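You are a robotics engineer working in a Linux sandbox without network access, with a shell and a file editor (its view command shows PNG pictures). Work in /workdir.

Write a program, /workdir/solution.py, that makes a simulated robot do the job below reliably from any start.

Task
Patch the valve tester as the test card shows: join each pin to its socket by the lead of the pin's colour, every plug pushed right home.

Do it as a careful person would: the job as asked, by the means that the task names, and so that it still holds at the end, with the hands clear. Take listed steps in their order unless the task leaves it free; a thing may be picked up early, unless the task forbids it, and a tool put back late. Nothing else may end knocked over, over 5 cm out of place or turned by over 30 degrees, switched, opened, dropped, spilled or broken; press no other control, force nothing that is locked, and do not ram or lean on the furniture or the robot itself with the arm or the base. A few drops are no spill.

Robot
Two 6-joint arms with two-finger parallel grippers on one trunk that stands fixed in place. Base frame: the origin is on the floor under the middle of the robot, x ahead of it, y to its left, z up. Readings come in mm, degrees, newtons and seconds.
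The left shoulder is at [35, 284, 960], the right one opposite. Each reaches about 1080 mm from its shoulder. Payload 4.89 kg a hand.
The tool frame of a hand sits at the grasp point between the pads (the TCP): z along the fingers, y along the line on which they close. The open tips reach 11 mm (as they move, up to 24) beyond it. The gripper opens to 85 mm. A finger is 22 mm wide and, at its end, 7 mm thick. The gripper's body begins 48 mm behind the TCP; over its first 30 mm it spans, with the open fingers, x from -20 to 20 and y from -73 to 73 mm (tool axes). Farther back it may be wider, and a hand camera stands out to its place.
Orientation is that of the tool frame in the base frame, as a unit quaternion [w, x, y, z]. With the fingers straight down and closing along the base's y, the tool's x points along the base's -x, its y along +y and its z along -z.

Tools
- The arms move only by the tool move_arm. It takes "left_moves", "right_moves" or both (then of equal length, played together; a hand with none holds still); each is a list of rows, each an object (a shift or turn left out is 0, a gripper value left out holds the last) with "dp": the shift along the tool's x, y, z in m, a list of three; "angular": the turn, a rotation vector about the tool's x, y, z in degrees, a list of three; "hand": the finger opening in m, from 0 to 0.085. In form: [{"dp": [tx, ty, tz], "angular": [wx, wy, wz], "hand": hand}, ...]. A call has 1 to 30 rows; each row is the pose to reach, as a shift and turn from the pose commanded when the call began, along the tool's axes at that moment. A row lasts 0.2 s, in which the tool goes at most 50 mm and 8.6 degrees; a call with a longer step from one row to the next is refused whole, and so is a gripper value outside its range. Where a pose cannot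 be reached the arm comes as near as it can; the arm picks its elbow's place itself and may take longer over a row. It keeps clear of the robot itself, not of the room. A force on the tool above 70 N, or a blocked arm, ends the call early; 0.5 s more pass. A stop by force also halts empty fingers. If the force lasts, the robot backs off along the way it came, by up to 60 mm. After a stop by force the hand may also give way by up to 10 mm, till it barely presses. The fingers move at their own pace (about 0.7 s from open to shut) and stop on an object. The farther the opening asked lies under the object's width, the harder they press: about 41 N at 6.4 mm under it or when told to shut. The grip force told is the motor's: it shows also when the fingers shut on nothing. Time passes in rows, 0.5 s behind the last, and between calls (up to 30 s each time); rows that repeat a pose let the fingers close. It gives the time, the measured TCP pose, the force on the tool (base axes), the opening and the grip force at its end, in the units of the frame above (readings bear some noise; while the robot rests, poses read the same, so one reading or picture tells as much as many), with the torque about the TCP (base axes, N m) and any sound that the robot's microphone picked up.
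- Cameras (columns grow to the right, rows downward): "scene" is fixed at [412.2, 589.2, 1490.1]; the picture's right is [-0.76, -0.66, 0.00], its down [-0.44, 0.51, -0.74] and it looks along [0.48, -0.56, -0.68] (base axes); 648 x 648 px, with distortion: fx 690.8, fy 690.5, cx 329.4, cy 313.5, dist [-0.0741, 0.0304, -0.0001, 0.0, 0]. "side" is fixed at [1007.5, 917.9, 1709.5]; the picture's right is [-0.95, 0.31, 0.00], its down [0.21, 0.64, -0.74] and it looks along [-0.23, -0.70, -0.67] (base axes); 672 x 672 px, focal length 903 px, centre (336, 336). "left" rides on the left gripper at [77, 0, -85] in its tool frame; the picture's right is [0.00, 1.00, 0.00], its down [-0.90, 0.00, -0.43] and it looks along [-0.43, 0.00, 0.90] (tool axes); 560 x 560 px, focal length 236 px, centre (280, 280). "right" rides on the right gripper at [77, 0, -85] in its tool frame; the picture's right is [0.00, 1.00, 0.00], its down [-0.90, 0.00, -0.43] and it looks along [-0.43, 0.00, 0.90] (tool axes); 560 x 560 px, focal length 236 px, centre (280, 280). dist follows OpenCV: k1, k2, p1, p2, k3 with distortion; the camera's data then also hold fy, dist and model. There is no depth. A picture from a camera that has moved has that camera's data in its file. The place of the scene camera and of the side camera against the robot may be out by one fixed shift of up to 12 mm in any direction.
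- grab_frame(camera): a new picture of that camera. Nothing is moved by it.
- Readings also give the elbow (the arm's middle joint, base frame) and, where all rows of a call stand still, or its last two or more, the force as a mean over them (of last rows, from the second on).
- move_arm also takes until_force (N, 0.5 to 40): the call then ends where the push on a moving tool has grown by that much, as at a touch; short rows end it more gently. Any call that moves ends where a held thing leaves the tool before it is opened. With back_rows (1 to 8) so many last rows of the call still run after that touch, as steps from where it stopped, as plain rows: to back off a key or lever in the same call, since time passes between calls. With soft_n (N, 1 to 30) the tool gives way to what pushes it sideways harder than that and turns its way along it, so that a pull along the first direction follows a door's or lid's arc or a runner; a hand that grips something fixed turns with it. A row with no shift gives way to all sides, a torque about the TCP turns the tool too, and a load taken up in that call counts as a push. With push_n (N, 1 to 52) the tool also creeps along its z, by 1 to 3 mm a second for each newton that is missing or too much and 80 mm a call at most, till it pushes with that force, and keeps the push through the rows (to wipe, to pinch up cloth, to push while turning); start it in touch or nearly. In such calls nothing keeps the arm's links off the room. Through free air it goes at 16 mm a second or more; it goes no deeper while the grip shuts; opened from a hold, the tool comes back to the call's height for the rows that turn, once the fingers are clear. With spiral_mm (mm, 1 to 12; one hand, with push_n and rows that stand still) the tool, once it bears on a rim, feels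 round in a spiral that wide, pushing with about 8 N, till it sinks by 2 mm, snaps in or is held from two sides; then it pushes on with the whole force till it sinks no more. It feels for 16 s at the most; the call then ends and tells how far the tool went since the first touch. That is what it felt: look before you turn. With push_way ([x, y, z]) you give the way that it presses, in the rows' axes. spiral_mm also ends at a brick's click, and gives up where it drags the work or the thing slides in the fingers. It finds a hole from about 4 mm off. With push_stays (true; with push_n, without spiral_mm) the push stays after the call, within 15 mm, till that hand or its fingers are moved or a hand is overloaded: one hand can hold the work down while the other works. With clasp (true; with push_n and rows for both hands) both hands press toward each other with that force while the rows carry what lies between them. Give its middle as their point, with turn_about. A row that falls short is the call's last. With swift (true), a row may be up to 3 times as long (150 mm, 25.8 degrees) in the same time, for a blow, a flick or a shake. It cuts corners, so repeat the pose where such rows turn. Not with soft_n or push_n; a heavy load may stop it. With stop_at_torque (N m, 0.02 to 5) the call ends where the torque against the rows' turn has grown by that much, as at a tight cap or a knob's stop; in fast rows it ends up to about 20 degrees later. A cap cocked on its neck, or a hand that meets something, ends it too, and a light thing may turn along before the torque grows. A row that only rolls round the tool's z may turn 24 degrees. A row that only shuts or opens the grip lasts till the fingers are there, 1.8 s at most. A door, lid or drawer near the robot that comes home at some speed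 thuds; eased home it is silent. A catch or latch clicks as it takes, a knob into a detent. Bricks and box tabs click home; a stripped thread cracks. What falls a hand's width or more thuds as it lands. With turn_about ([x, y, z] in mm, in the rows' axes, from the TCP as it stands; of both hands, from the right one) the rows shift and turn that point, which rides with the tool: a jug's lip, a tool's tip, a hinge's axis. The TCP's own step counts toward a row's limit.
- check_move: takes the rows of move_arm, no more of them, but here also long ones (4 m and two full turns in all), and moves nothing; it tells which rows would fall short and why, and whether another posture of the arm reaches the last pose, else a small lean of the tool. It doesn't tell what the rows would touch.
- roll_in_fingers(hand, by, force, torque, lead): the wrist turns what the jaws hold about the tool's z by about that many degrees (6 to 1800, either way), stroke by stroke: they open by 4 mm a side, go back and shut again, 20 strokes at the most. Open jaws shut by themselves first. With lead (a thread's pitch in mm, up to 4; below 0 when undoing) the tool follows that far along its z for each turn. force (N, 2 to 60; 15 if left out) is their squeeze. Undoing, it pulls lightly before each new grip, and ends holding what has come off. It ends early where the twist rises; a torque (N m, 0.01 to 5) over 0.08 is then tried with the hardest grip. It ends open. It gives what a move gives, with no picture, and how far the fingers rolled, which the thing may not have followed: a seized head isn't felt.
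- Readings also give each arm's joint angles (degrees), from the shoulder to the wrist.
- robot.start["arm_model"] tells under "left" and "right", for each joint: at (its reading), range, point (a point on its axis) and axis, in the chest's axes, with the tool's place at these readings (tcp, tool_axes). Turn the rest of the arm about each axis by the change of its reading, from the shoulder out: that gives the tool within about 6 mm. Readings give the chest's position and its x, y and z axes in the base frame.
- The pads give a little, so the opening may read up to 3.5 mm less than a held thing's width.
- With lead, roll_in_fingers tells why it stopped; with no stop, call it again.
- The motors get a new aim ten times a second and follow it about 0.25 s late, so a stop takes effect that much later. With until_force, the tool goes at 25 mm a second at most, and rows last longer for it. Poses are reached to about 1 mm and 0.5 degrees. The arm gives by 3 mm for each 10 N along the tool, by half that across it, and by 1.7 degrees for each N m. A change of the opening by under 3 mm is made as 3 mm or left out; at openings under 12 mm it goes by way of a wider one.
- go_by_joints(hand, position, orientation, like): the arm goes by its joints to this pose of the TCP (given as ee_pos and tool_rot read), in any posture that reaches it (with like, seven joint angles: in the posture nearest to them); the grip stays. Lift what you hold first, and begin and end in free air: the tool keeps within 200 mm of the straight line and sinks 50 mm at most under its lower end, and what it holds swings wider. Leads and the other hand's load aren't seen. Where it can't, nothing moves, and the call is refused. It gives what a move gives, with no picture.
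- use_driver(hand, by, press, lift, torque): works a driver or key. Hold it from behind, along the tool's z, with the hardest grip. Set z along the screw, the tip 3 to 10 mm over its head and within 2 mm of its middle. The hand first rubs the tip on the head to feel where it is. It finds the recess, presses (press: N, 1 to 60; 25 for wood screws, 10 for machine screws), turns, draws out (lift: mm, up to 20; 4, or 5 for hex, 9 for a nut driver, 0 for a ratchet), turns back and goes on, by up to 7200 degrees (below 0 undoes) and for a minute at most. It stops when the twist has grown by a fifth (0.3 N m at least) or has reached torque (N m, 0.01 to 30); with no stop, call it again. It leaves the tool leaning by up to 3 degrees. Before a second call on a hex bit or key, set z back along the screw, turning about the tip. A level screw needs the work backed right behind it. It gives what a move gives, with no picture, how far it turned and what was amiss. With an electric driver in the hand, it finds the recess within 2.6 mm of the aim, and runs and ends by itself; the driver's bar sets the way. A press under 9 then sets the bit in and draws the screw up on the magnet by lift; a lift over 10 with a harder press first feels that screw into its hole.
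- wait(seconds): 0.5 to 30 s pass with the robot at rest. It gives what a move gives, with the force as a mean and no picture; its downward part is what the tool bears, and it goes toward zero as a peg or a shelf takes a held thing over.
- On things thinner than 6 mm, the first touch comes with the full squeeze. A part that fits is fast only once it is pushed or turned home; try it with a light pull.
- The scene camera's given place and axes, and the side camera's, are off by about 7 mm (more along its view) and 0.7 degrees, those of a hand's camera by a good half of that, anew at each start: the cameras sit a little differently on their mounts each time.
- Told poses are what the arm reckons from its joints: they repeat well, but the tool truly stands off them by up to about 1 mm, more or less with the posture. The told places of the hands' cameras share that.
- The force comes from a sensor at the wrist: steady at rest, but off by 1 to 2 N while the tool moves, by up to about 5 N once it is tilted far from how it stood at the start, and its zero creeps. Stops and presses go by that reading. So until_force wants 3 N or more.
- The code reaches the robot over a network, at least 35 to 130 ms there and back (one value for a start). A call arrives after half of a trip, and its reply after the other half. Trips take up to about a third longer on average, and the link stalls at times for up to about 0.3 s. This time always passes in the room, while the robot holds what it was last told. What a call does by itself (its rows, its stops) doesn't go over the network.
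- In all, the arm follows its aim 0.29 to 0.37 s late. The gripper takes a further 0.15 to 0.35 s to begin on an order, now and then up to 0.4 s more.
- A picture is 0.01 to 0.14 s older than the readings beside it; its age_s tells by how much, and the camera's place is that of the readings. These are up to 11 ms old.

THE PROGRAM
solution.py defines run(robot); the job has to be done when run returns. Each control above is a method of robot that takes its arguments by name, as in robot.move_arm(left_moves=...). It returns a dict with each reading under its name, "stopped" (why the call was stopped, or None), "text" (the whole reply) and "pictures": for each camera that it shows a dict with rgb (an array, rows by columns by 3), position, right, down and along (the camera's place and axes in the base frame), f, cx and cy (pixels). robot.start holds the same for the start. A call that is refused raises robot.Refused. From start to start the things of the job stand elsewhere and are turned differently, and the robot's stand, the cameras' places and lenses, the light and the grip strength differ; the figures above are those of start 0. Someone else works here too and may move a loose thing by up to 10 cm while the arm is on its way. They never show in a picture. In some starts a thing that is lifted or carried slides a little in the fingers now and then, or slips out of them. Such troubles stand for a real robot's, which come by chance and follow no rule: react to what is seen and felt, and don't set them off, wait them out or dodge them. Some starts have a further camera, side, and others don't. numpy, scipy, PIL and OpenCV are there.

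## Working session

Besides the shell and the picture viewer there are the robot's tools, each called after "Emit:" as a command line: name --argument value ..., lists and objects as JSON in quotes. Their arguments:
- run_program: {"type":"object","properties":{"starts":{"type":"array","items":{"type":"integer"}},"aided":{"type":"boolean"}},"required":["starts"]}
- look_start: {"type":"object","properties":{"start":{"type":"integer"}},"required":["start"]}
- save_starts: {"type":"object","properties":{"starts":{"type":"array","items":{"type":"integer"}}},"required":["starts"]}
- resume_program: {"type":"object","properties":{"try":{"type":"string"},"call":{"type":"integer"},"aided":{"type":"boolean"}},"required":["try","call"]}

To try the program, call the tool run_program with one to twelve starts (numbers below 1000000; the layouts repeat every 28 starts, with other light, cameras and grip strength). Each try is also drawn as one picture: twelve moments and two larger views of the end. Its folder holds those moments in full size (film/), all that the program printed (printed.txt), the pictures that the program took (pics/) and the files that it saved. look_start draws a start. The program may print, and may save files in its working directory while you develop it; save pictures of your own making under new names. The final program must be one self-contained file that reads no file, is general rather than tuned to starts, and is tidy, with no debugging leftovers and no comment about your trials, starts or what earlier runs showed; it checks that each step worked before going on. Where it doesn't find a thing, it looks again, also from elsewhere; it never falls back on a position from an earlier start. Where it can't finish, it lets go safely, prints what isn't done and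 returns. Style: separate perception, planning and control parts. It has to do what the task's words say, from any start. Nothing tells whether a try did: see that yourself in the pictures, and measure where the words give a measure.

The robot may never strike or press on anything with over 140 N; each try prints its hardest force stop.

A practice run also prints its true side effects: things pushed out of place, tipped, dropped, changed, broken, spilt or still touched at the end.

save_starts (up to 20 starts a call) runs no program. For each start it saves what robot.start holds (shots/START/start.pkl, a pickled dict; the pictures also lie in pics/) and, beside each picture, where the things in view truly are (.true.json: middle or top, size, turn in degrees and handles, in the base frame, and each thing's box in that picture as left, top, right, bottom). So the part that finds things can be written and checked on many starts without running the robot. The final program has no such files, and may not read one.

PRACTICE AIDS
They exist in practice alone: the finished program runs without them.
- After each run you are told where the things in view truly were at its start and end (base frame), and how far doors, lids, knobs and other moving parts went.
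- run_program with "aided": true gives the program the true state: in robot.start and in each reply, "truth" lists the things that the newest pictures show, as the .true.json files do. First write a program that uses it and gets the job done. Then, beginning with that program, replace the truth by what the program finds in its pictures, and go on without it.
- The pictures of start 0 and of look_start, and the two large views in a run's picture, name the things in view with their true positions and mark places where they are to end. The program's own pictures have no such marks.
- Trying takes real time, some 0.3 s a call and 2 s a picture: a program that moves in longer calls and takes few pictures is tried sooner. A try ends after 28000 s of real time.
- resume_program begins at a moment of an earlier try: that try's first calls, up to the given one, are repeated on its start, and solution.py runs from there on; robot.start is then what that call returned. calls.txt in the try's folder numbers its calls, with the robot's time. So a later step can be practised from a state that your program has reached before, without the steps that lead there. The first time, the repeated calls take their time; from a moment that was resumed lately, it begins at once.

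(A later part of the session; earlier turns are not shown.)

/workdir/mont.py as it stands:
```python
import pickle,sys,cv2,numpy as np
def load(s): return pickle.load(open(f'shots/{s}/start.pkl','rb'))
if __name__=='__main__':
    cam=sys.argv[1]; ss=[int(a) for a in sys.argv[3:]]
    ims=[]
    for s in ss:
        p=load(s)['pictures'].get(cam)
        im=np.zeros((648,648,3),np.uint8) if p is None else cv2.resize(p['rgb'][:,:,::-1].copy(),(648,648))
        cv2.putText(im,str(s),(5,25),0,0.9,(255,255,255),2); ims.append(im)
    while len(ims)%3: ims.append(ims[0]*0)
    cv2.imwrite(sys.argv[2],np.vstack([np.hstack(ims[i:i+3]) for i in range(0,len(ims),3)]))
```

View /workdir/v/a.png

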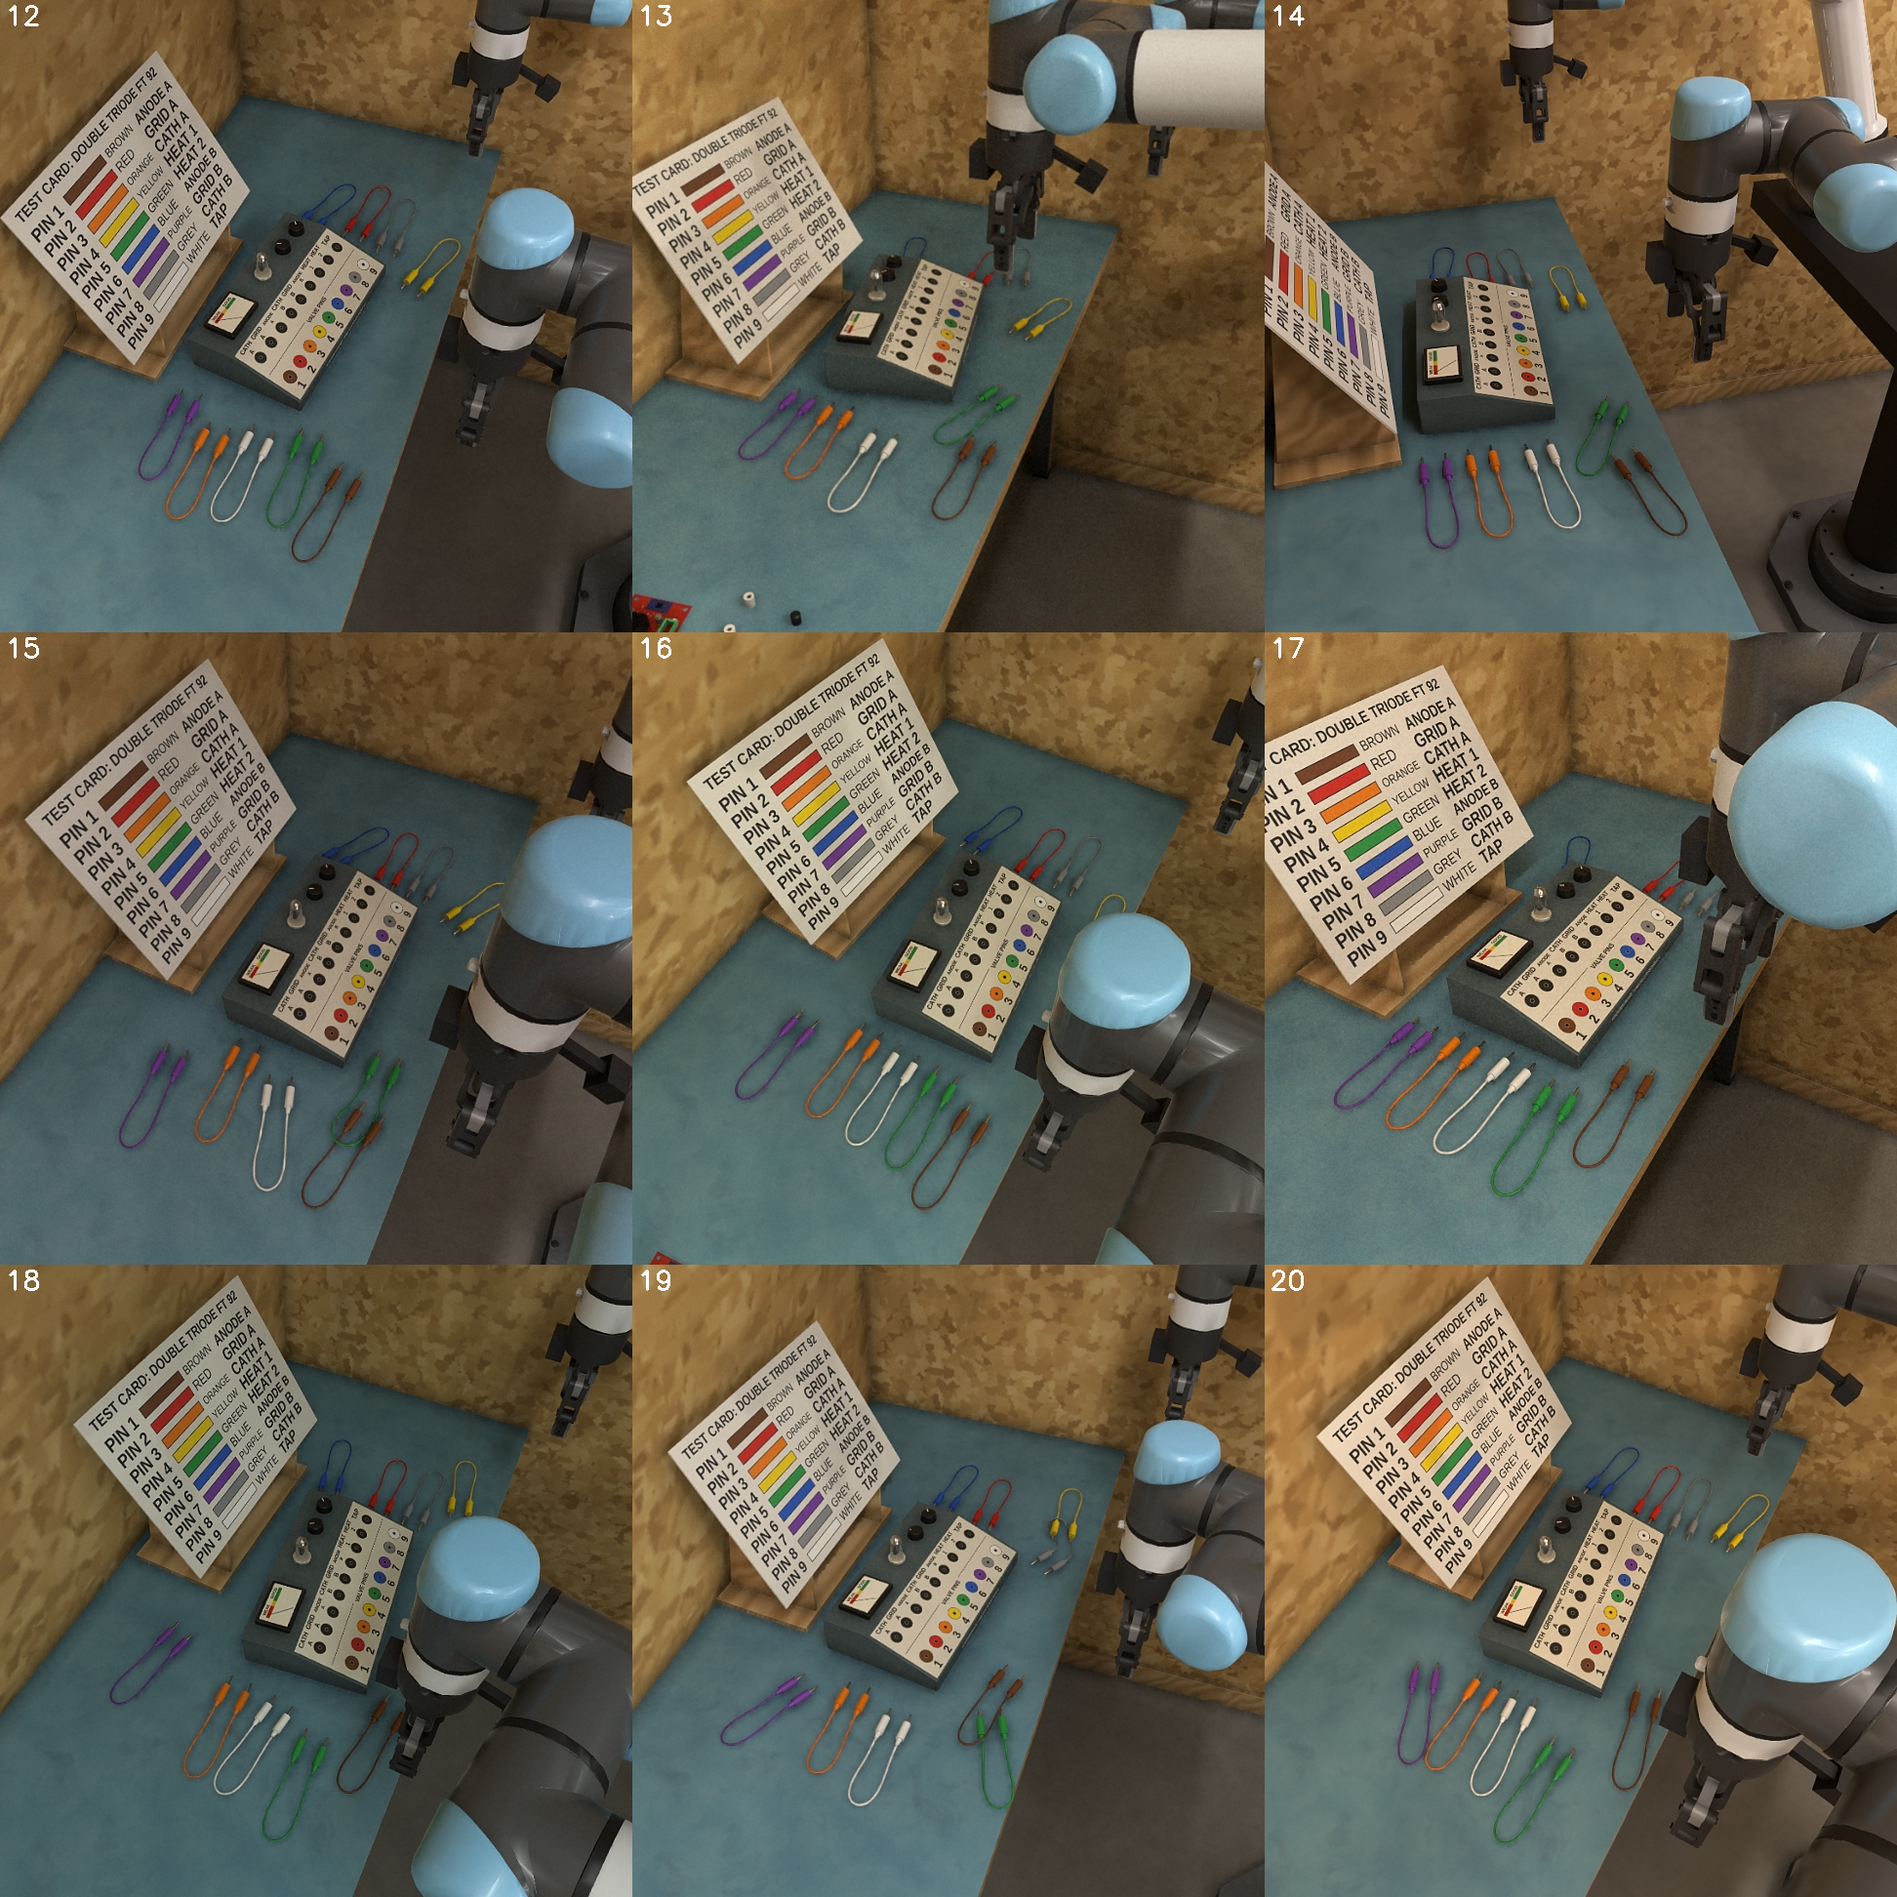

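View /workdir/v/b.png

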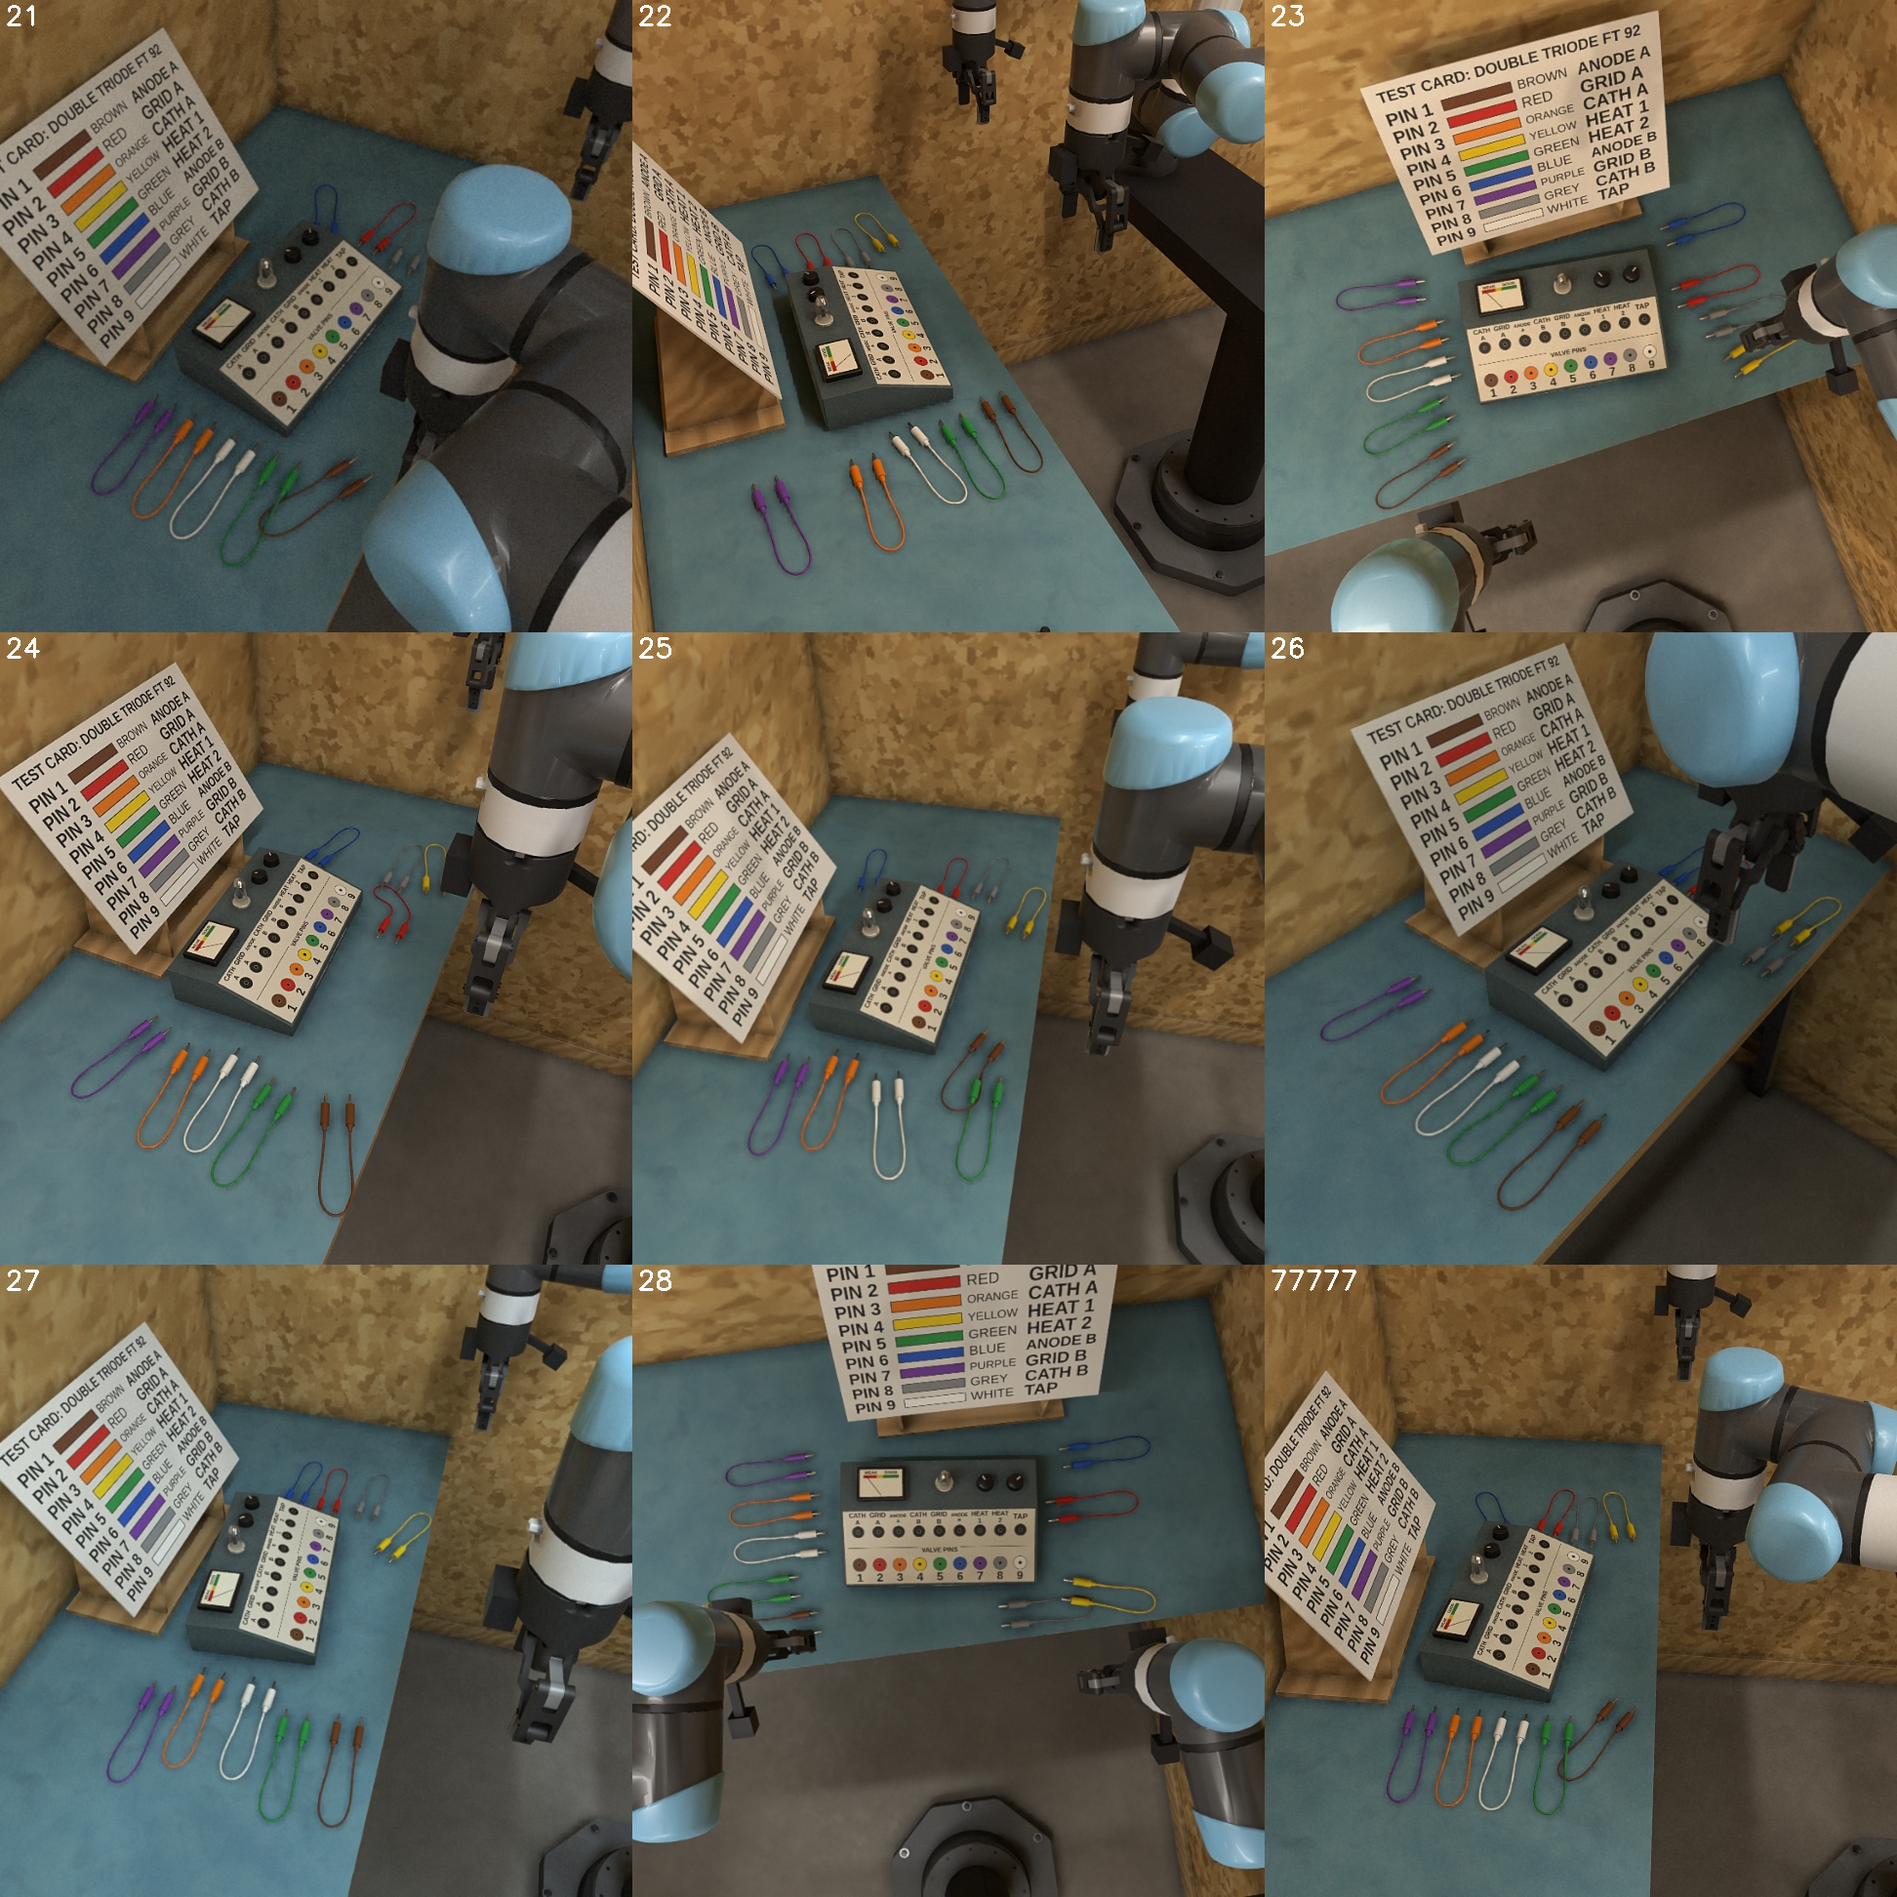

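View /workdir/v/c.png

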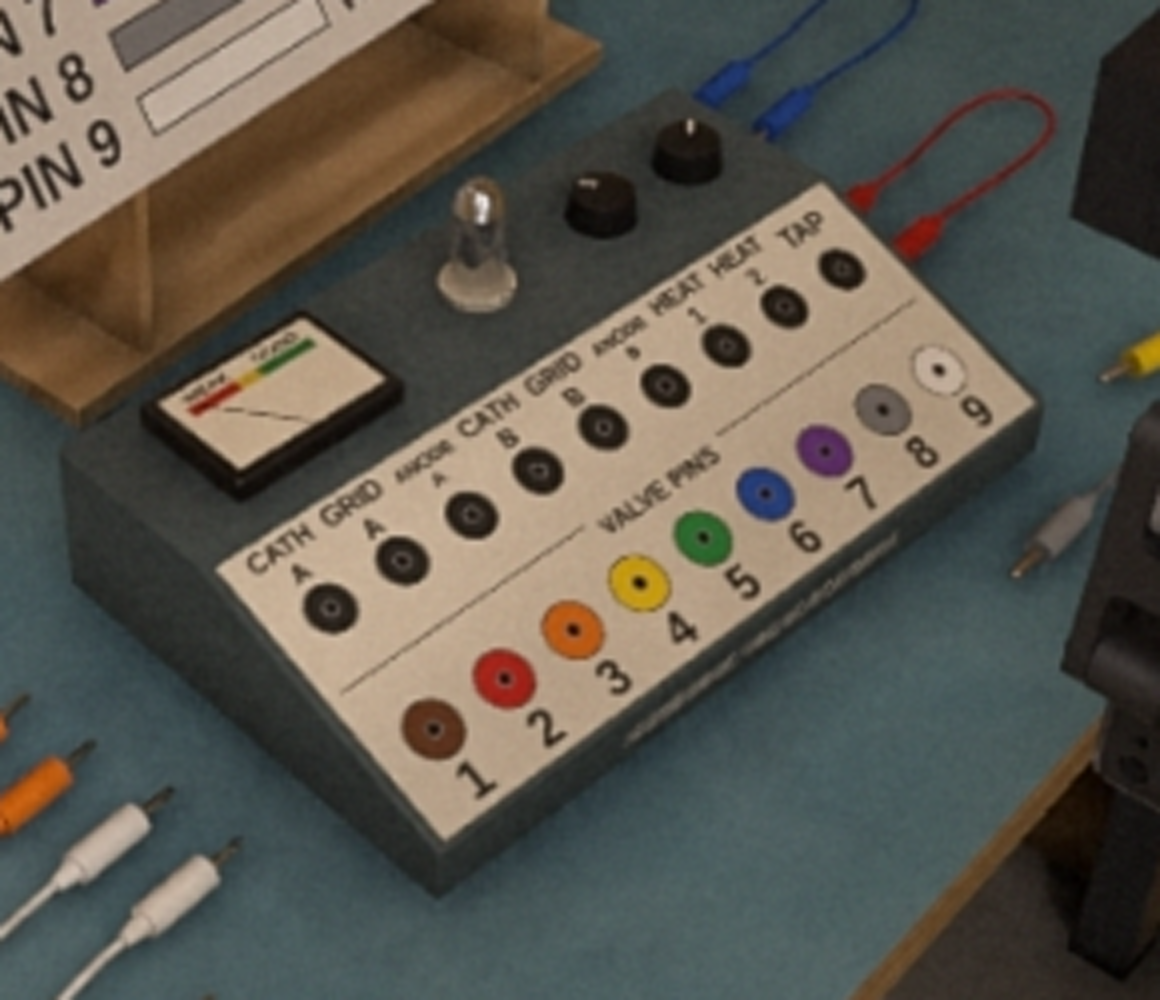

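```bash
cd /workdir; python3 - <<'E'
import json,glob
from mont import load
for s in range(28):
    th={}
    for f in glob.glob(f'shots/{s}/pics/*.true.json'):
        for t in json.load(open(f))['things']:
            th[(t['name'],tuple(t['centre']))]=t
    st=load(s)
    print(s,[ (n.split()[0][:3],int(c[0]),int(c[1]),int(c[2]),int(t.get('yaw',0))) for (n,c),t in sorted(th.items()) if 'plug' in n][::2], set(n for n,c in th if 'plug' not in n and 'lead' not in n), st['chest position'])
E
```

```text
0 [('bro', 706, 228, 746, 2), ('gre', 773, 258, 746, 0), ('ora', 915, 206, 746, 0), ('red', 848, -247, 746, 0), ('yel', 700, -246, 746, -16)] set() [0.1, -0.1, 960.2]
1 [('bro', 683, 119, 746, -14), ('gre', 771, 223, 746, -13), ('ora', 915, 206, 746, 0), ('red', 848, -274, 746, 5), ('yel', 682, -263, 746, 0)] set() [-0.0, -0.0, 960.0]
2 [('bro', 700, 111, 746, 3), ('gre', 779, 118, 746, 3), ('ora', 916, 120, 746, 3), ('red', 846, -363, 746, 2), ('yel', 696, -375, 746, -11)] set() [0.0, 0.1, 960.2]
3 [('bro', 651, 156, 746, -5), ('gre', 637, -14, 746, 3), ('ora', 865, 126, 746, 5), ('red', 798, -346, 746, 0), ('yel', 655, -311, 746, 12)] set() [-0.0, 0.2, 959.9]
4 [('bro', 658, 113, 746, -11), ('gre', 725, 248, 746, -13), ('ora', 869, 209, 746, -1), ('red', 798, -272, 746, -3), ('yel', 647, -129, 746, -15)] set() [0.2, -0.2, 960.1]
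5 [('bro', 628, 63, 746, 3), ('gre', 723, 38, 746, 15), ('ora', 863, 49, 746, -2), ('red', 794, -412, 746, 1), ('yel', 650, -303, 746, -15)] set() [0.0, -0.1, 960.1]
6 [('bro', 675, 74, 746, 5), ('gre', 722, 165, 746, 0), ('ora', 865, 157, 746, 0), ('red', 795, -336, 746, 1), ('yel', 653, -341, 746, -22)] set() [0.1, 0.1, 960.2]
7 [('bro', 684, 26, 746, 13), ('gre', 771, 114, 746, 18), ('ora', 915, 106, 746, 0), ('red', 851, -358, 746, -2), ('yel', 696, -270, 746, 14)] set() [-0.1, 0.1, 959.9]
8 [('bro', 631, 62, 746, 9), ('gre', 726, 159, 746, -10), ('ora', 868, 113, 746, 0), ('red', 798, -347, 746, 0), ('yel', 636, -264, 746, -13)] set() [0.0, -0.1, 959.8]
9 [('bro', 645, 139, 746, -26), ('gre', 728, 157, 746, -5), ('ora', 865, 156, 746, 0), ('red', 798, -297, 746, 0), ('yel', 643, -167, 746, 8)] set() [-0.0, 0.1, 960.0]
10 [('bro', 658, 47, 746, 5), ('gre', 726, 45, 746, 0), ('ora', 865, 56, 746, 0), ('red', 797, -401, 746, 9), ('yel', 644, -355, 746, -2)] set() [0.1, -0.1, 959.9]
11 [('bro', 682, 92, 746, -12), ('gre', 768, 178, 746, 13), ('ora', 915, 156, 746, 0), ('red', 845, -291, 746, 1), ('yel', 684, -187, 746, -9)] set() [0.1, 0.1, 960.1]
12 [('bro', 698, 250, 746, -10), ('gre', 772, 209, 746, 1), ('ora', 915, 248, 746, -1), ('red', 847, -263, 746, -6), ('yel', 703, -167, 746, -16)] set() [-0.0, 0.1, 959.9]
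13 [('bro', 637, 216, 746, -2), ('gre', 649, 94, 746, -23), ('ora', 865, 217, 746, 1), ('red', 798, -247, 746, 0), ('yel', 661, -108, 746, -18)] set() [0.1, 0.0, 960.1]
14 [('bro', 655, 159, 746, 12), ('gre', 653, 57, 746, -33), ('ora', 865, 105, 746, 2), ('red', 798, -347, 746, 0), ('yel', 641, -254, 746, 1)] set() [0.2, 0.0, 960.1]
15 [('bro', 656, 164, 746, -11), ('gre', 662, 70, 746, -1), ('ora', 865, 140, 746, 4), ('red', 798, -297, 746, 0), ('yel', 649, -247, 746, -26)] set() [-0.1, -0.1, 960.2]
16 [('bro', 657, 235, 746, -4), ('gre', 727, 206, 746, 0), ('ora', 868, 202, 746, -1), ('red', 798, -243, 746, -4), ('yel', 624, -140, 746, 0)] set() [0.1, 0.1, 960.0]
17 [('bro', 646, 87, 746, 2), ('gre', 714, 162, 746, 5), ('ora', 865, 156, 746, 0), ('red', 800, -297, 746, -6), ('yel', 646, -289, 746, -14)] set() [0.1, 0.1, 960.1]
18 [('bro', 629, 50, 746, -8), ('gre', 718, 149, 746, 2), ('ora', 865, 120, 746, 2), ('red', 799, -345, 746, 4), ('yel', 656, -407, 746, 10)] set() [0.1, 0.0, 959.9]
19 [('bro', 698, 48, 746, -16), ('gre', 697, 124, 746, 23), ('ora', 915, 156, 746, 0), ('red', 850, -318, 746, 0), ('yel', 698, -339, 746, 6)] set() [0.0, 0.2, 959.8]
20 [('bro', 632, -3, 746, 11), ('gre', 711, 144, 746, -4), ('ora', 865, 106, 746, 0), ('red', 798, -347, 746, 0), ('yel', 640, -360, 746, -11)] set() [0.1, 0.1, 960.1]
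21 [('bro', 643, 27, 746, -30), ('gre', 727, 56, 746, 0), ('ora', 865, 56, 746, 0), ('red', 798, -415, 746, -9), ('yel', 655, -422, 746, 13)] set() [0.0, -0.0, 960.1]
22 [('bro', 635, 91, 746, 0), ('gre', 711, 112, 746, 3), ('ora', 863, 137, 746, -2), ('red', 801, -378, 746, 2), ('yel', 655, -407, 746, 7)] set() [-0.0, -0.0, 960.0]
23 [('bro', 647, 233, 746, 15), ('gre', 727, 231, 746, 9), ('ora', 865, 206, 746, 0), ('red', 796, -253, 746, 0), ('yel', 653, -304, 746, 14)] set() [0.1, 0.1, 960.0]
24 [('bro', 642, 212, 746, 21), ('gre', 729, 234, 746, -5), ('ora', 867, 226, 746, 5), ('red', 687, -146, 746, -3), ('yel', 651, -298, 746, 15)] set() [0.1, 0.1, 959.9]
25 [('bro', 702, 129, 746, -23), ('gre', 690, 204, 746, -1), ('ora', 915, 206, 746, 0), ('red', 845, -236, 746, -1), ('yel', 686, -161, 746, -11)] set() [0.0, -0.0, 960.1]
26 [('bro', 656, 207, 746, 2), ('gre', 728, 209, 746, -4), ('ora', 865, 206, 746, 0), ('red', 799, -274, 746, -1), ('yel', 633, -278, 746, -7)] set() [-0.0, 0.0, 959.9]
27 [('bro', 687, 74, 746, 4), ('gre', 764, 89, 746, 4), ('ora', 915, 56, 746, 0), ('red', 847, -407, 746, 4), ('yel', 701, -309, 746, -23)] set() [-0.1, 0.1, 959.9]
```

```bash
cd /workdir; cat > base.py <<'E'
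import time, pickle
import numpy as np, cv2
from scipy.spatial.transform import Rotation as Rot, Slerp
np.set_printoptions(precision=2, suppress=True, linewidth=160)
def unit(v):
    v=np.asarray(v,float); return v/np.linalg.norm(v)
def frame(z,x):
    z=unit(z); x=unit(np.asarray(x,float)-z*np.dot(x,z)); return np.column_stack([x,np.cross(z,x),z])
def rot(axis,deg): return Rot.from_rotvec(unit(axis)*np.radians(deg)).as_matrix()
class Rig:
    def __init__(s,robot):
        s.r=robot; s.last=robot.start; s.n=0
    def pose(s,a):
        q=s.last[a+'_tool_rot']; return np.array(s.last[a+'_ee_pos'],float),Rot.from_quat([q[1],q[2],q[3],q[0]]).as_matrix()
    def move(s,goals,hand=None,step=40,turn=8,hold=0,**kw):
        base={a:s.pose(a) for a in goals}
        n=1
        for a,(p,R) in goals.items():
            p0,R0=base[a]
            n=max(n,int(np.ceil(max(np.linalg.norm(p-p0)/step,np.degrees(Rot.from_matrix(R0.T@R).magnitude())/turn))))
        m=min(n,30-hold); rows={}
        for a,(p,R) in goals.items():
            p0,R0=base[a]; rv=Rot.from_matrix(R0.T@R).as_rotvec(degrees=True); d=R0.T@(np.asarray(p)-p0)/1000
            rows[a+'_moves']=[dict(dp=(d*min(i,m)/n).tolist(),angular=(rv*min(i,m)/n).tolist(),**({} if hand is None else {'hand':hand/1000})) for i in range(1,m+1+hold)]
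        t=time.time(); s.last=s.r.move_arm(**rows,**kw)
        for a in goals:
            p,R=s.pose(a)
            print('move',a,m,'t',s.last['time'],'real %.1f'%(time.time()-t),'p',p,'err',p-goals[a][0],'%.2f'%np.degrees(Rot.from_matrix(R.T@goals[a][1]).magnitude()),'F',s.last[a+'_ft_force'],'open',s.last[a+'_opening'],s.last[a+'_grasp_force'],s.last['stopped'],list(s.last.get('pictures',{})))
        if m<n and not s.last['stopped']: s.move(goals,hand,step,turn,hold,**kw)
        return s.last
    def snap(s,cam,tag=''):
        t=time.time(); r=s.r.grab_frame(camera=cam); pic=r['pictures'][cam]; s.n+=1
        d=dict(pic); d['read']={k:v for k,v in s.last.items() if k not in('pictures','arm_model')}; d['truth']=r.get('truth')
        pickle.dump(d,open(f'snap{s.n:03d}_{cam}_{tag}.pkl','wb'))
        print('snap',s.n,cam,tag,'real %.1f'%(time.time()-t)); return pic
E
cat > e1.py <<'E'
def run(robot):
    g=Rig(robot)
    print([a for a in dir(robot) if not a.startswith('_')])
    print(robot.start.get('truth'))
    D=frame([0,0,-1],[-1,0,0])
    r=g.move({'left':(np.array([760.,20,930]),D)})
    print(r['text']); print(r.keys())
    g.snap('left','a'); 
    r=robot.grab_frame(camera='scene'); print(r.keys(),r['text'])
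    g.move({'left':(np.array([800.,60,870]),D)}); g.snap('left','b')
    g.move({'left':(np.array([800.,-60,870]),rot([0,1,0],-10)@D)}); g.snap('left','c')
    g.move({'left':(np.array([720.,0,830]),rot([0,1,0],-30)@D)}); g.snap('left','d')
    g.move({'left':(np.array([760.,240,860]),D)}); g.snap('left','e')
    g.move({'left':(np.array([760.,240,770]),D)},hand=20,hold=3); g.snap('left','f'); g.snap('side'); g.snap('scene')
    g.move({'left':(np.array([760.,240,860]),D)})
    g.move({'left':(np.array([700.,100,790]),D)},hand=12,hold=3)
    r=g.move({'left':(np.array([700.,100,740]),D)},step=3,until_force=5); print(r['text'])
    r=g.move({'left':(np.array([700.,100,800]),D)})
    g.move({'right':(np.array([720.,-150,790]),rot([0,0,1],60)@rot([0,1,0],-60)@D)}); g.snap('right','g')
    print(robot.check_move(left_moves=[{'dp':[-0.5,0,0]}]))
E
cat base.py e1.py > solution.py
```

```text
(no output)
```

Emit:
run_program --starts '[0]' --aided true

```text
start 0: the program ran to its end; ended at 23 s after 22 calls; force stops 0; side effects: vt tester is still touched; picture: runs/003_start0/film.png
truly, at the start (base frame, mm): brown test lead middle [720.0, 314.0, 743.0]; brown test plug middle [706.0, 228.0, 746.0], turned 2.0 degrees; brown test plug middle [740.0, 229.0, 746.0], turned 2.0 degrees; red test lead middle [865.0, -332.0, 743.0]; red test plug middle [848.0, -247.0, 746.0], turned 0.0 degrees; red test plug middle [882.0, -247.0, 746.0], turned 0.0 degrees; orange test lead middle [932.0, 292.0, 743.0]; orange test plug middle [915.0, 206.0, 746.0], turned 0.0 degrees; orange test plug middle [949.0, 206.0, 746.0], turned 0.0 degrees; yellow test lead middle [693.0, -333.0, 743.0]; yellow test plug middle [700.0, -246.0, 746.0], turned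 -16.0 degrees; yellow test plug middle [733.0, -256.0, 746.0], turned -16.0 degrees; green test lead middle [790.0, 344.0, 743.0]; green test plug middle [773.0, 258.0, 746.0], turned 0.0 degrees; green test plug middle [807.0, 258.0, 746.0], turned 0.0 degrees; blue test lead middle [964.0, -373.0, 743.0]
truly, at the end (base frame, mm): brown test lead middle [720.0, 314.0, 743.0]; brown test plug middle [706.0, 228.0, 746.0], turned 2.0 degrees; brown test plug middle [740.0, 229.0, 746.0], turned 2.0 degrees; red test lead middle [865.0, -332.0, 743.0]; orange test lead middle [932.0, 292.0, 743.0]; orange test plug middle [915.0, 206.0, 746.0], turned 0.0 degrees; orange test plug middle [949.0, 206.0, 746.0], turned 0.0 degrees; yellow test lead middle [693.0, -333.0, 743.0]; yellow test plug middle [700.0, -246.0, 746.0], turned -16.0 degrees; yellow test plug middle [733.0, -256.0, 746.0], turned -16.0 degrees; green test lead middle [790.0, 344.0, 743.0]; green test plug middle [773.0, 258.0, 746.0], turned 0.0 degrees; green test plug middle [807.0, 258.0, 746.0], turned 0.0 degrees; blue test lead middle [964.0, -373.0, 743.0]; blue test plug middle [944.0, -288.0, 746.0], turned 2.0 degrees; blue test plug middle [978.0, -287.0, 746.0], turned 2.0 degrees
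.0, 258.0, 746.0], [728.0, 365.0, 742.0], [710.0, 364.0, 742.0], [705.0, 257.0, 746.0]], 'top_z': 746.0}, {'name': 'brown test plug', 'centre': [706.0, 228.0, 746.0], 'size': [12.0, 12.0, 57.0], 'yaw': 2.0, 'tilt': 90, 'foot_top_z': [738.0, 754.0]}, {'name': 'brown test plug', 'centre': [740.0, 229.0, 746.0], 'size': [12.0, 12.0, 57.0], 'yaw': 2.0, 'tilt': 90, 'foot_top_z': [738.0, 754.0]}, {'name': 'red test lead', 'centre': [865.0, -332.0, 743.0], 'corners': [[874.0, -382.0, 742.0], [882.0, -275.0, 746.0], [848.0, -275.0, 746.0], [856.0, -382.0, 742.0]], 'top_z': 746.0}, {'name': 'red test plug', 'centre': [848.0, -247.0, 746.0], 'size': [12.0, 12.0, 57.0], 'yaw': 0.0, 'tilt': 90, 'foot_top_z': [738.0, 754.0]}, {'name': 'red test plug', 'centre': [882.0, -247.0, 746.0], 'size': [12.0, 12.0, 57.0], 'yaw': 0.0, 'tilt': 90, 'foot_top_z': [738.0, 754.0]}, {'name': 'orange test lead', 'centre': [932.0, 292.0, 743.0], 'corners': [[949.0, 235.0, 746.0], [941.0, 342.0, 742.0], [923.0, 342.0, 742.0], [915.0, 235.0, 746.0]], 'top_z': 746.0}, {'name': 'orange test plug', 'centre': [915.0, 206.0, 746.0], 'size': [12.0, 12.0, 57.0], 'yaw': 0.0, 'tilt': 90, 'foot_top_z': [738.0, 754.0]}, {'name': 'orange test plug', 'centre': [949.0, 206.0, 746.0], 'size': [12.0, 12.0, 57.0], 'yaw': 0.0, 'tilt': 90, 'foot_top_z': [738.0, 754.0]}, {'name': 'yellow test lead', 'centre': [693.0, -333.0, 743.0], 'corners': [[725.0, -283.0, 746.0], [692.0, -274.0, 746.0], [670.0, -379.0, 742.0], [688.0, -384.0, 742.0]], 'top_z': 746.0}, {'name': 'yellow test plug', 'centre': [700.0, -246.0, 746.0], 'size': [12.0, 12.0, 57.0], 'yaw': -16.0, 'tilt': 90, 'foot_top_z': [738.0, 754.0]}, {'name': 'yellow test plug', 'centre': [733.0, -256.0, 746.0], 'size': [12.0, 12.0, 57.0], 'yaw': -16.0, 'tilt': 90, 'foot_top_z':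 [738.0, 754.0]}, {'name': 'green test lead', 'centre': [790.0, 344.0, 743.0], 'corners': [[807.0, 287.0, 746.0], [799.0, 394.0, 742.0], [781.0, 394.0, 742.0], [773.0, 287.0, 746.0]], 'top_z': 746.0}, {'name': 'green test plug', 'centre': [773.0, 258.0, 746.0], 'size': [12.0, 12.0, 57.0], 'yaw': 0.0, 'tilt': 90, 'foot_top_z': [738.0, 754.0]}, {'name': 'green test plug', 'centre': [807.0, 258.0, 746.0], 'size': [12.0, 12.0, 57.0], 'yaw': 0.0, 'tilt': 90, 'foot_top_z': [738.0, 754.0]}, {'name': 'blue test lead', 'centre': [964.0, -373.0, 743.0], 'corners': [[975.0, -423.0, 742.0], [979.0, -315.0, 746.0], [945.0, -317.0, 746.0], [957.0, -423.0, 742.0]], 'top_z': 746.0}], 'pictures': {}}
```

```bash
cd /workdir; ls runs/003_start0 runs/003_start0/pics | head -80; cut -c1-420 runs/003_start0/printed.txt; cat runs/003_start0/calls.txt | cut -c1-200 | head -30
```

```text
runs/003_start0:
calls.txt
film
film.png
pics
printed.txt
snap001_left_a.pkl
snap002_left_b.pkl
snap003_left_c.pkl
snap004_left_d.pkl
snap005_left_e.pkl
snap006_left_f.pkl
snap007_side_.pkl
snap008_scene_.pkl
snap009_right_g.pkl
solution.py

runs/003_start0/pics:
000_left.json
000_left.png
000_right.json
000_right.png
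000_scene.json
000_scene.png
000_side.json
000_side.png
002_left.json
002_left.png
003_scene.json
003_scene.png
005_left.json
005_left.png
007_left.json
007_left.png
010_left.json
010_left.png
012_left.json
012_left.png
014_left.json
014_left.png
015_side.json
015_side.png
016_scene.json
016_scene.png
023_right.json
023_right.png
['Refused', 'start']
[{'name': 'brown test lead', 'centre': [720.0, 314.0, 743.0], 'corners': [[739.0, 258.0, 746.0], [728.0, 365.0, 742.0], [710.0, 364.0, 742.0], [705.0, 257.0, 746.0]], 'top_z': 746.0}, {'name': 'brown test plug', 'centre': [706.0, 228.0, 746.0], 'size': [12.0, 12.0, 57.0], 'yaw': 2.0, 'tilt': 90, 'foot_top_z': [738.0, 754.0]}, {'name': 'brown test plug', 'centre': [740.0, 229.0, 746.0], 'size': [12.0, 12.0, 57.0], 'ya
move left 9 t 2.7 real 1.5 p [759.6  19.7 929.6] err [-0.4 -0.3 -0.4] 0.11 F [-0.6, -0.1, 0.0] open 85.3 0.0 None []
time: 2.7
left_ee_pos: [759.6, 19.7, 929.6]
left_tool_rot: [-0.001, 0.0, 1.0, 0.0]
left_ft_force: [-0.6, -0.1, 0.0]
left_moment: [0.01, -0.09, 0.01]
left_opening: 85.3
left_grasp_force: 0.0
left_joint angles: [20.2, 47.0, 0.0, 54.4, 101.3, 90.0, 20.2]
left_elbow: [350.0, 305.9, 1250.0]
right_ee_pos: [508.4, -236.7, 1077.9]
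right_tool_rot: [0.001, 0.001, 1.0, 0.0]
right_ft_force: [0.3, -0.1, 0.6]
right_moment: [0.01, 0.07, 0.02]
right_opening: 85.3
right_grasp_force: 0.1
right_joint angles: [6.2, -2.9, 0.0, 102.4, 99.6, 90.0, 6.3]
right_elbow: [38.0, -414.9, 1383.9]
left joints allow a turn about the tool's z of: [190.0, -150.0]
chest position: [0.1, -0.1, 960.2]
chest axes: [[1.0, -0.0001, 0.0], [0.0001, 1.0, 0.0], [0.0, 0.0, 1.0]]
dict_keys(['stopped', 'text', 'time', 'left_ee_pos', 'left_tool_rot', 'left_ft_force', 'left_moment', 'left_opening', 'left_grasp_force', 'left_joint angles', 'left_elbow', 'right_ee_pos', 'right_tool_rot', 'right_ft_force', 'right_moment', 'right_opening', 'right_grasp_force', 'right_joint angles', 'right_elbow', "left joints allow a turn about the tool's z of", 'chest position', 'chest axes', 'truth', 'pictures'])
snap 1 left a real 0.5
dict_keys(['stopped', 'text', 'taken', 'truth', 'pictures']) taken
move left 3 t 4.1 real 0.8 p [800.4  60.2 870.3] err [0.4 0.2 0.3] 0.11 F [0.2, -0.3, -0.3] open 85.3 0.1 None []
snap 2 left b real 0.5
move left 4 t 6.5 real 1.4 p [799.8 -59.9 870.5] err [-0.2  0.1  0.5] 0.33 F [0.1, -0.1, -0.2] open 85.3 0.1 None []
snap 3 left c real 0.5
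move left 3 t 8.8 real 1.2 p [720.7  -0.2 829.6] err [ 0.7 -0.2 -0.4] 0.19 F [0.5, -0.7, 0.7] open 85.3 0.0 None []
snap 4 left d real 0.7
move left 7 t 10.9 real 1.4 p [759.4 239.9 860.5] err [-0.6 -0.1  0.5] 0.20 F [0.3, -0.7, -0.1] open 85.3 0.1 None []
snap 5 left e real 0.6
move left 3 t 12.8 real 1.8 p [759.9 240.  774.8] err [-0.1  0.   4.8] 0.49 F [-4.3, -0.1, 13.2] open 20.4 1.1 None []
snap 6 left f real 0.6
snap 7 side  real 0.6
snap 8 scene  real 1.0
move left 3 t 14.3 real 1.1 p [760.5 240.8 855.1] err [ 0.5  0.8 -4.9] 0.60 F [-0.2, -0.8, -0.2] open 20.4 0.2 None []
move left 5 t 16.6 real 1.4 p [700.7  99.9 789.5] err [ 0.7 -0.1 -0.5] 0.16 F [-0.5, 0.4, 0.0] open 12.2 0.0 None []
move left 17 t 19.4 real 1.6 p [700.8 100.  764.1] err [ 0.8  0.  24.1] 0.11 F [-0.6, -0.8, 1.3] open 12.2 0.1 stopped in row 11 (left hand): the force on the tool changed by as much as was asked; the commanded pose now lies on the row's line, as far along as the tool got []
time: 19.4
left_ee_pos: [700.8, 100.0, 764.1]
left_tool_rot: [0.0, -0.001, 1.0, 0.0]
left_ft_force: [-0.6, -0.8, 1.3]
left_moment: [0.12, -0.08, 0.03]
left_opening: 12.2
left_grasp_force: 0.1
left_joint angles: [15.8, 45.5, 0.0, 84.5, 130.0, 90.0, 15.8]
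left_elbow: [349.9, 331.0, 1258.0]
right_ee_pos: [508.4, -236.4, 1077.9]
right_tool_rot: [0.001, 0.001, 1.0, 0.0]
right_ft_force: [-0.1, 0.5, 0.0]
right_moment: [-0.05, 0.01, 0.02]
right_opening: 85.3
right_grasp_force: 0.1
right_joint angles: [6.2, -2.9, 0.0, 102.4, 99.6, 90.0, 6.3]
right_elbow: [38.0, -414.9, 1383.9]
left joints allow a turn about the tool's z of: [190.0, -160.0]
chest position: [0.1, -0.1, 960.2]
chest axes: [[1.0, 0.0, 0.0], [0.0, 1.0, 0.0], [0.0, 0.0, 1.0]]
stopped in row 11 (left hand): the force on the tool changed by as much as was asked; the commanded pose now lies on the row's line, as far along as the tool got
move left 1 t 20.2 real 0.9 p [699.  100.4 800.1] err [-1.   0.4  0.1] 0.16 F [0.5, -0.6, -0.3] open 12.2 0.0 None []
move right 11 t 23.1 real 1.9 p [ 719.3 -150.4  791.8] err [-0.7 -0.4  1.8] 0.36 F [-1.4, -0.3, 4.3] open 86.0 1.8 None []
snap 9 right g real 0.7
{'stopped': None, 'text': 'left hand would fall short: row 1 (row 1: joint 3 at its end (1 is at the shoulder); short by 272.0 mm and 0.0 degrees; no clear posture reaches the last pose from here)', 'left hand would fall short': 'row 1 (row 1: joint 3 at its end (1 is at the shoulder); short by 272.0 mm and 0.0 degrees; no clear posture reaches the last pose from here)', 'truth': [{'name': 'brown test lead', 'centre'
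1 2.7 s move_arm
2 2.7 s grab_frame
3 2.8 s grab_frame
4 4.1 s move_arm
5 4.1 s grab_frame
6 6.5 s move_arm
7 6.6 s grab_frame
8 8.8 s move_arm
9 8.8 s grab_frame
10 10.9 s move_arm
11 10.9 s grab_frame
12 12.8 s move_arm
13 12.9 s grab_frame
14 12.9 s grab_frame
15 13.0 s grab_frame
16 14.3 s move_arm
17 16.6 s move_arm
18 19.4 s move_arm
19 20.2 s move_arm
20 23.1 s move_arm
21 23.2 s grab_frame
22 23.2 s check_move
```

View /workdir/runs/003_start0/film.png

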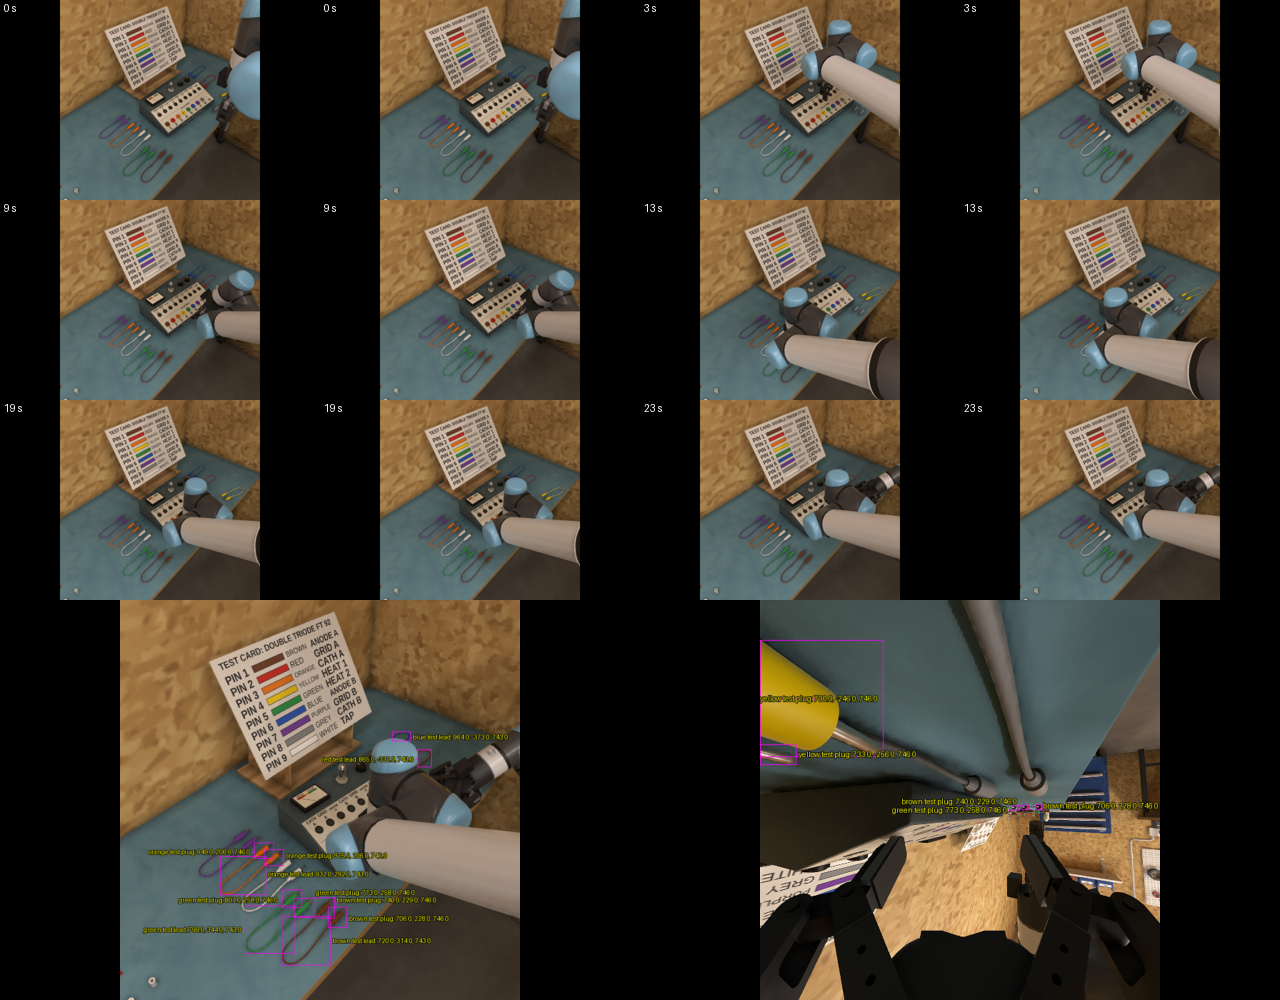

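```bash
cd /workdir; cat > show.py <<'E'
import pickle,sys,cv2,numpy as np,glob,os
# usage: show.py out.png cols size files...
out,cols,size=sys.argv[1],int(sys.argv[2]),int(sys.argv[3]); ims=[]
for f in sys.argv[4:]:
    im=pickle.load(open(f,'rb'))['rgb'][:,:,::-1].copy() if f.endswith('pkl') else cv2.imread(f)
    im=cv2.resize(im,(size,size),interpolation=cv2.INTER_CUBIC if size>im.shape[0] else cv2.INTER_AREA)
    cv2.putText(im,os.path.basename(f)[:-4],(4,14),0,0.5,(255,255,255),1); ims.append(im)
while len(ims)%cols: ims.append(ims[0]*0)
cv2.imwrite(out,np.vstack([np.hstack(ims[i:i+cols]) for i in range(0,len(ims),cols)]))
E
python3 show.py v/a.png 3 640 runs/003_start0/snap00[1-6]*
```

```text
(no output)
```

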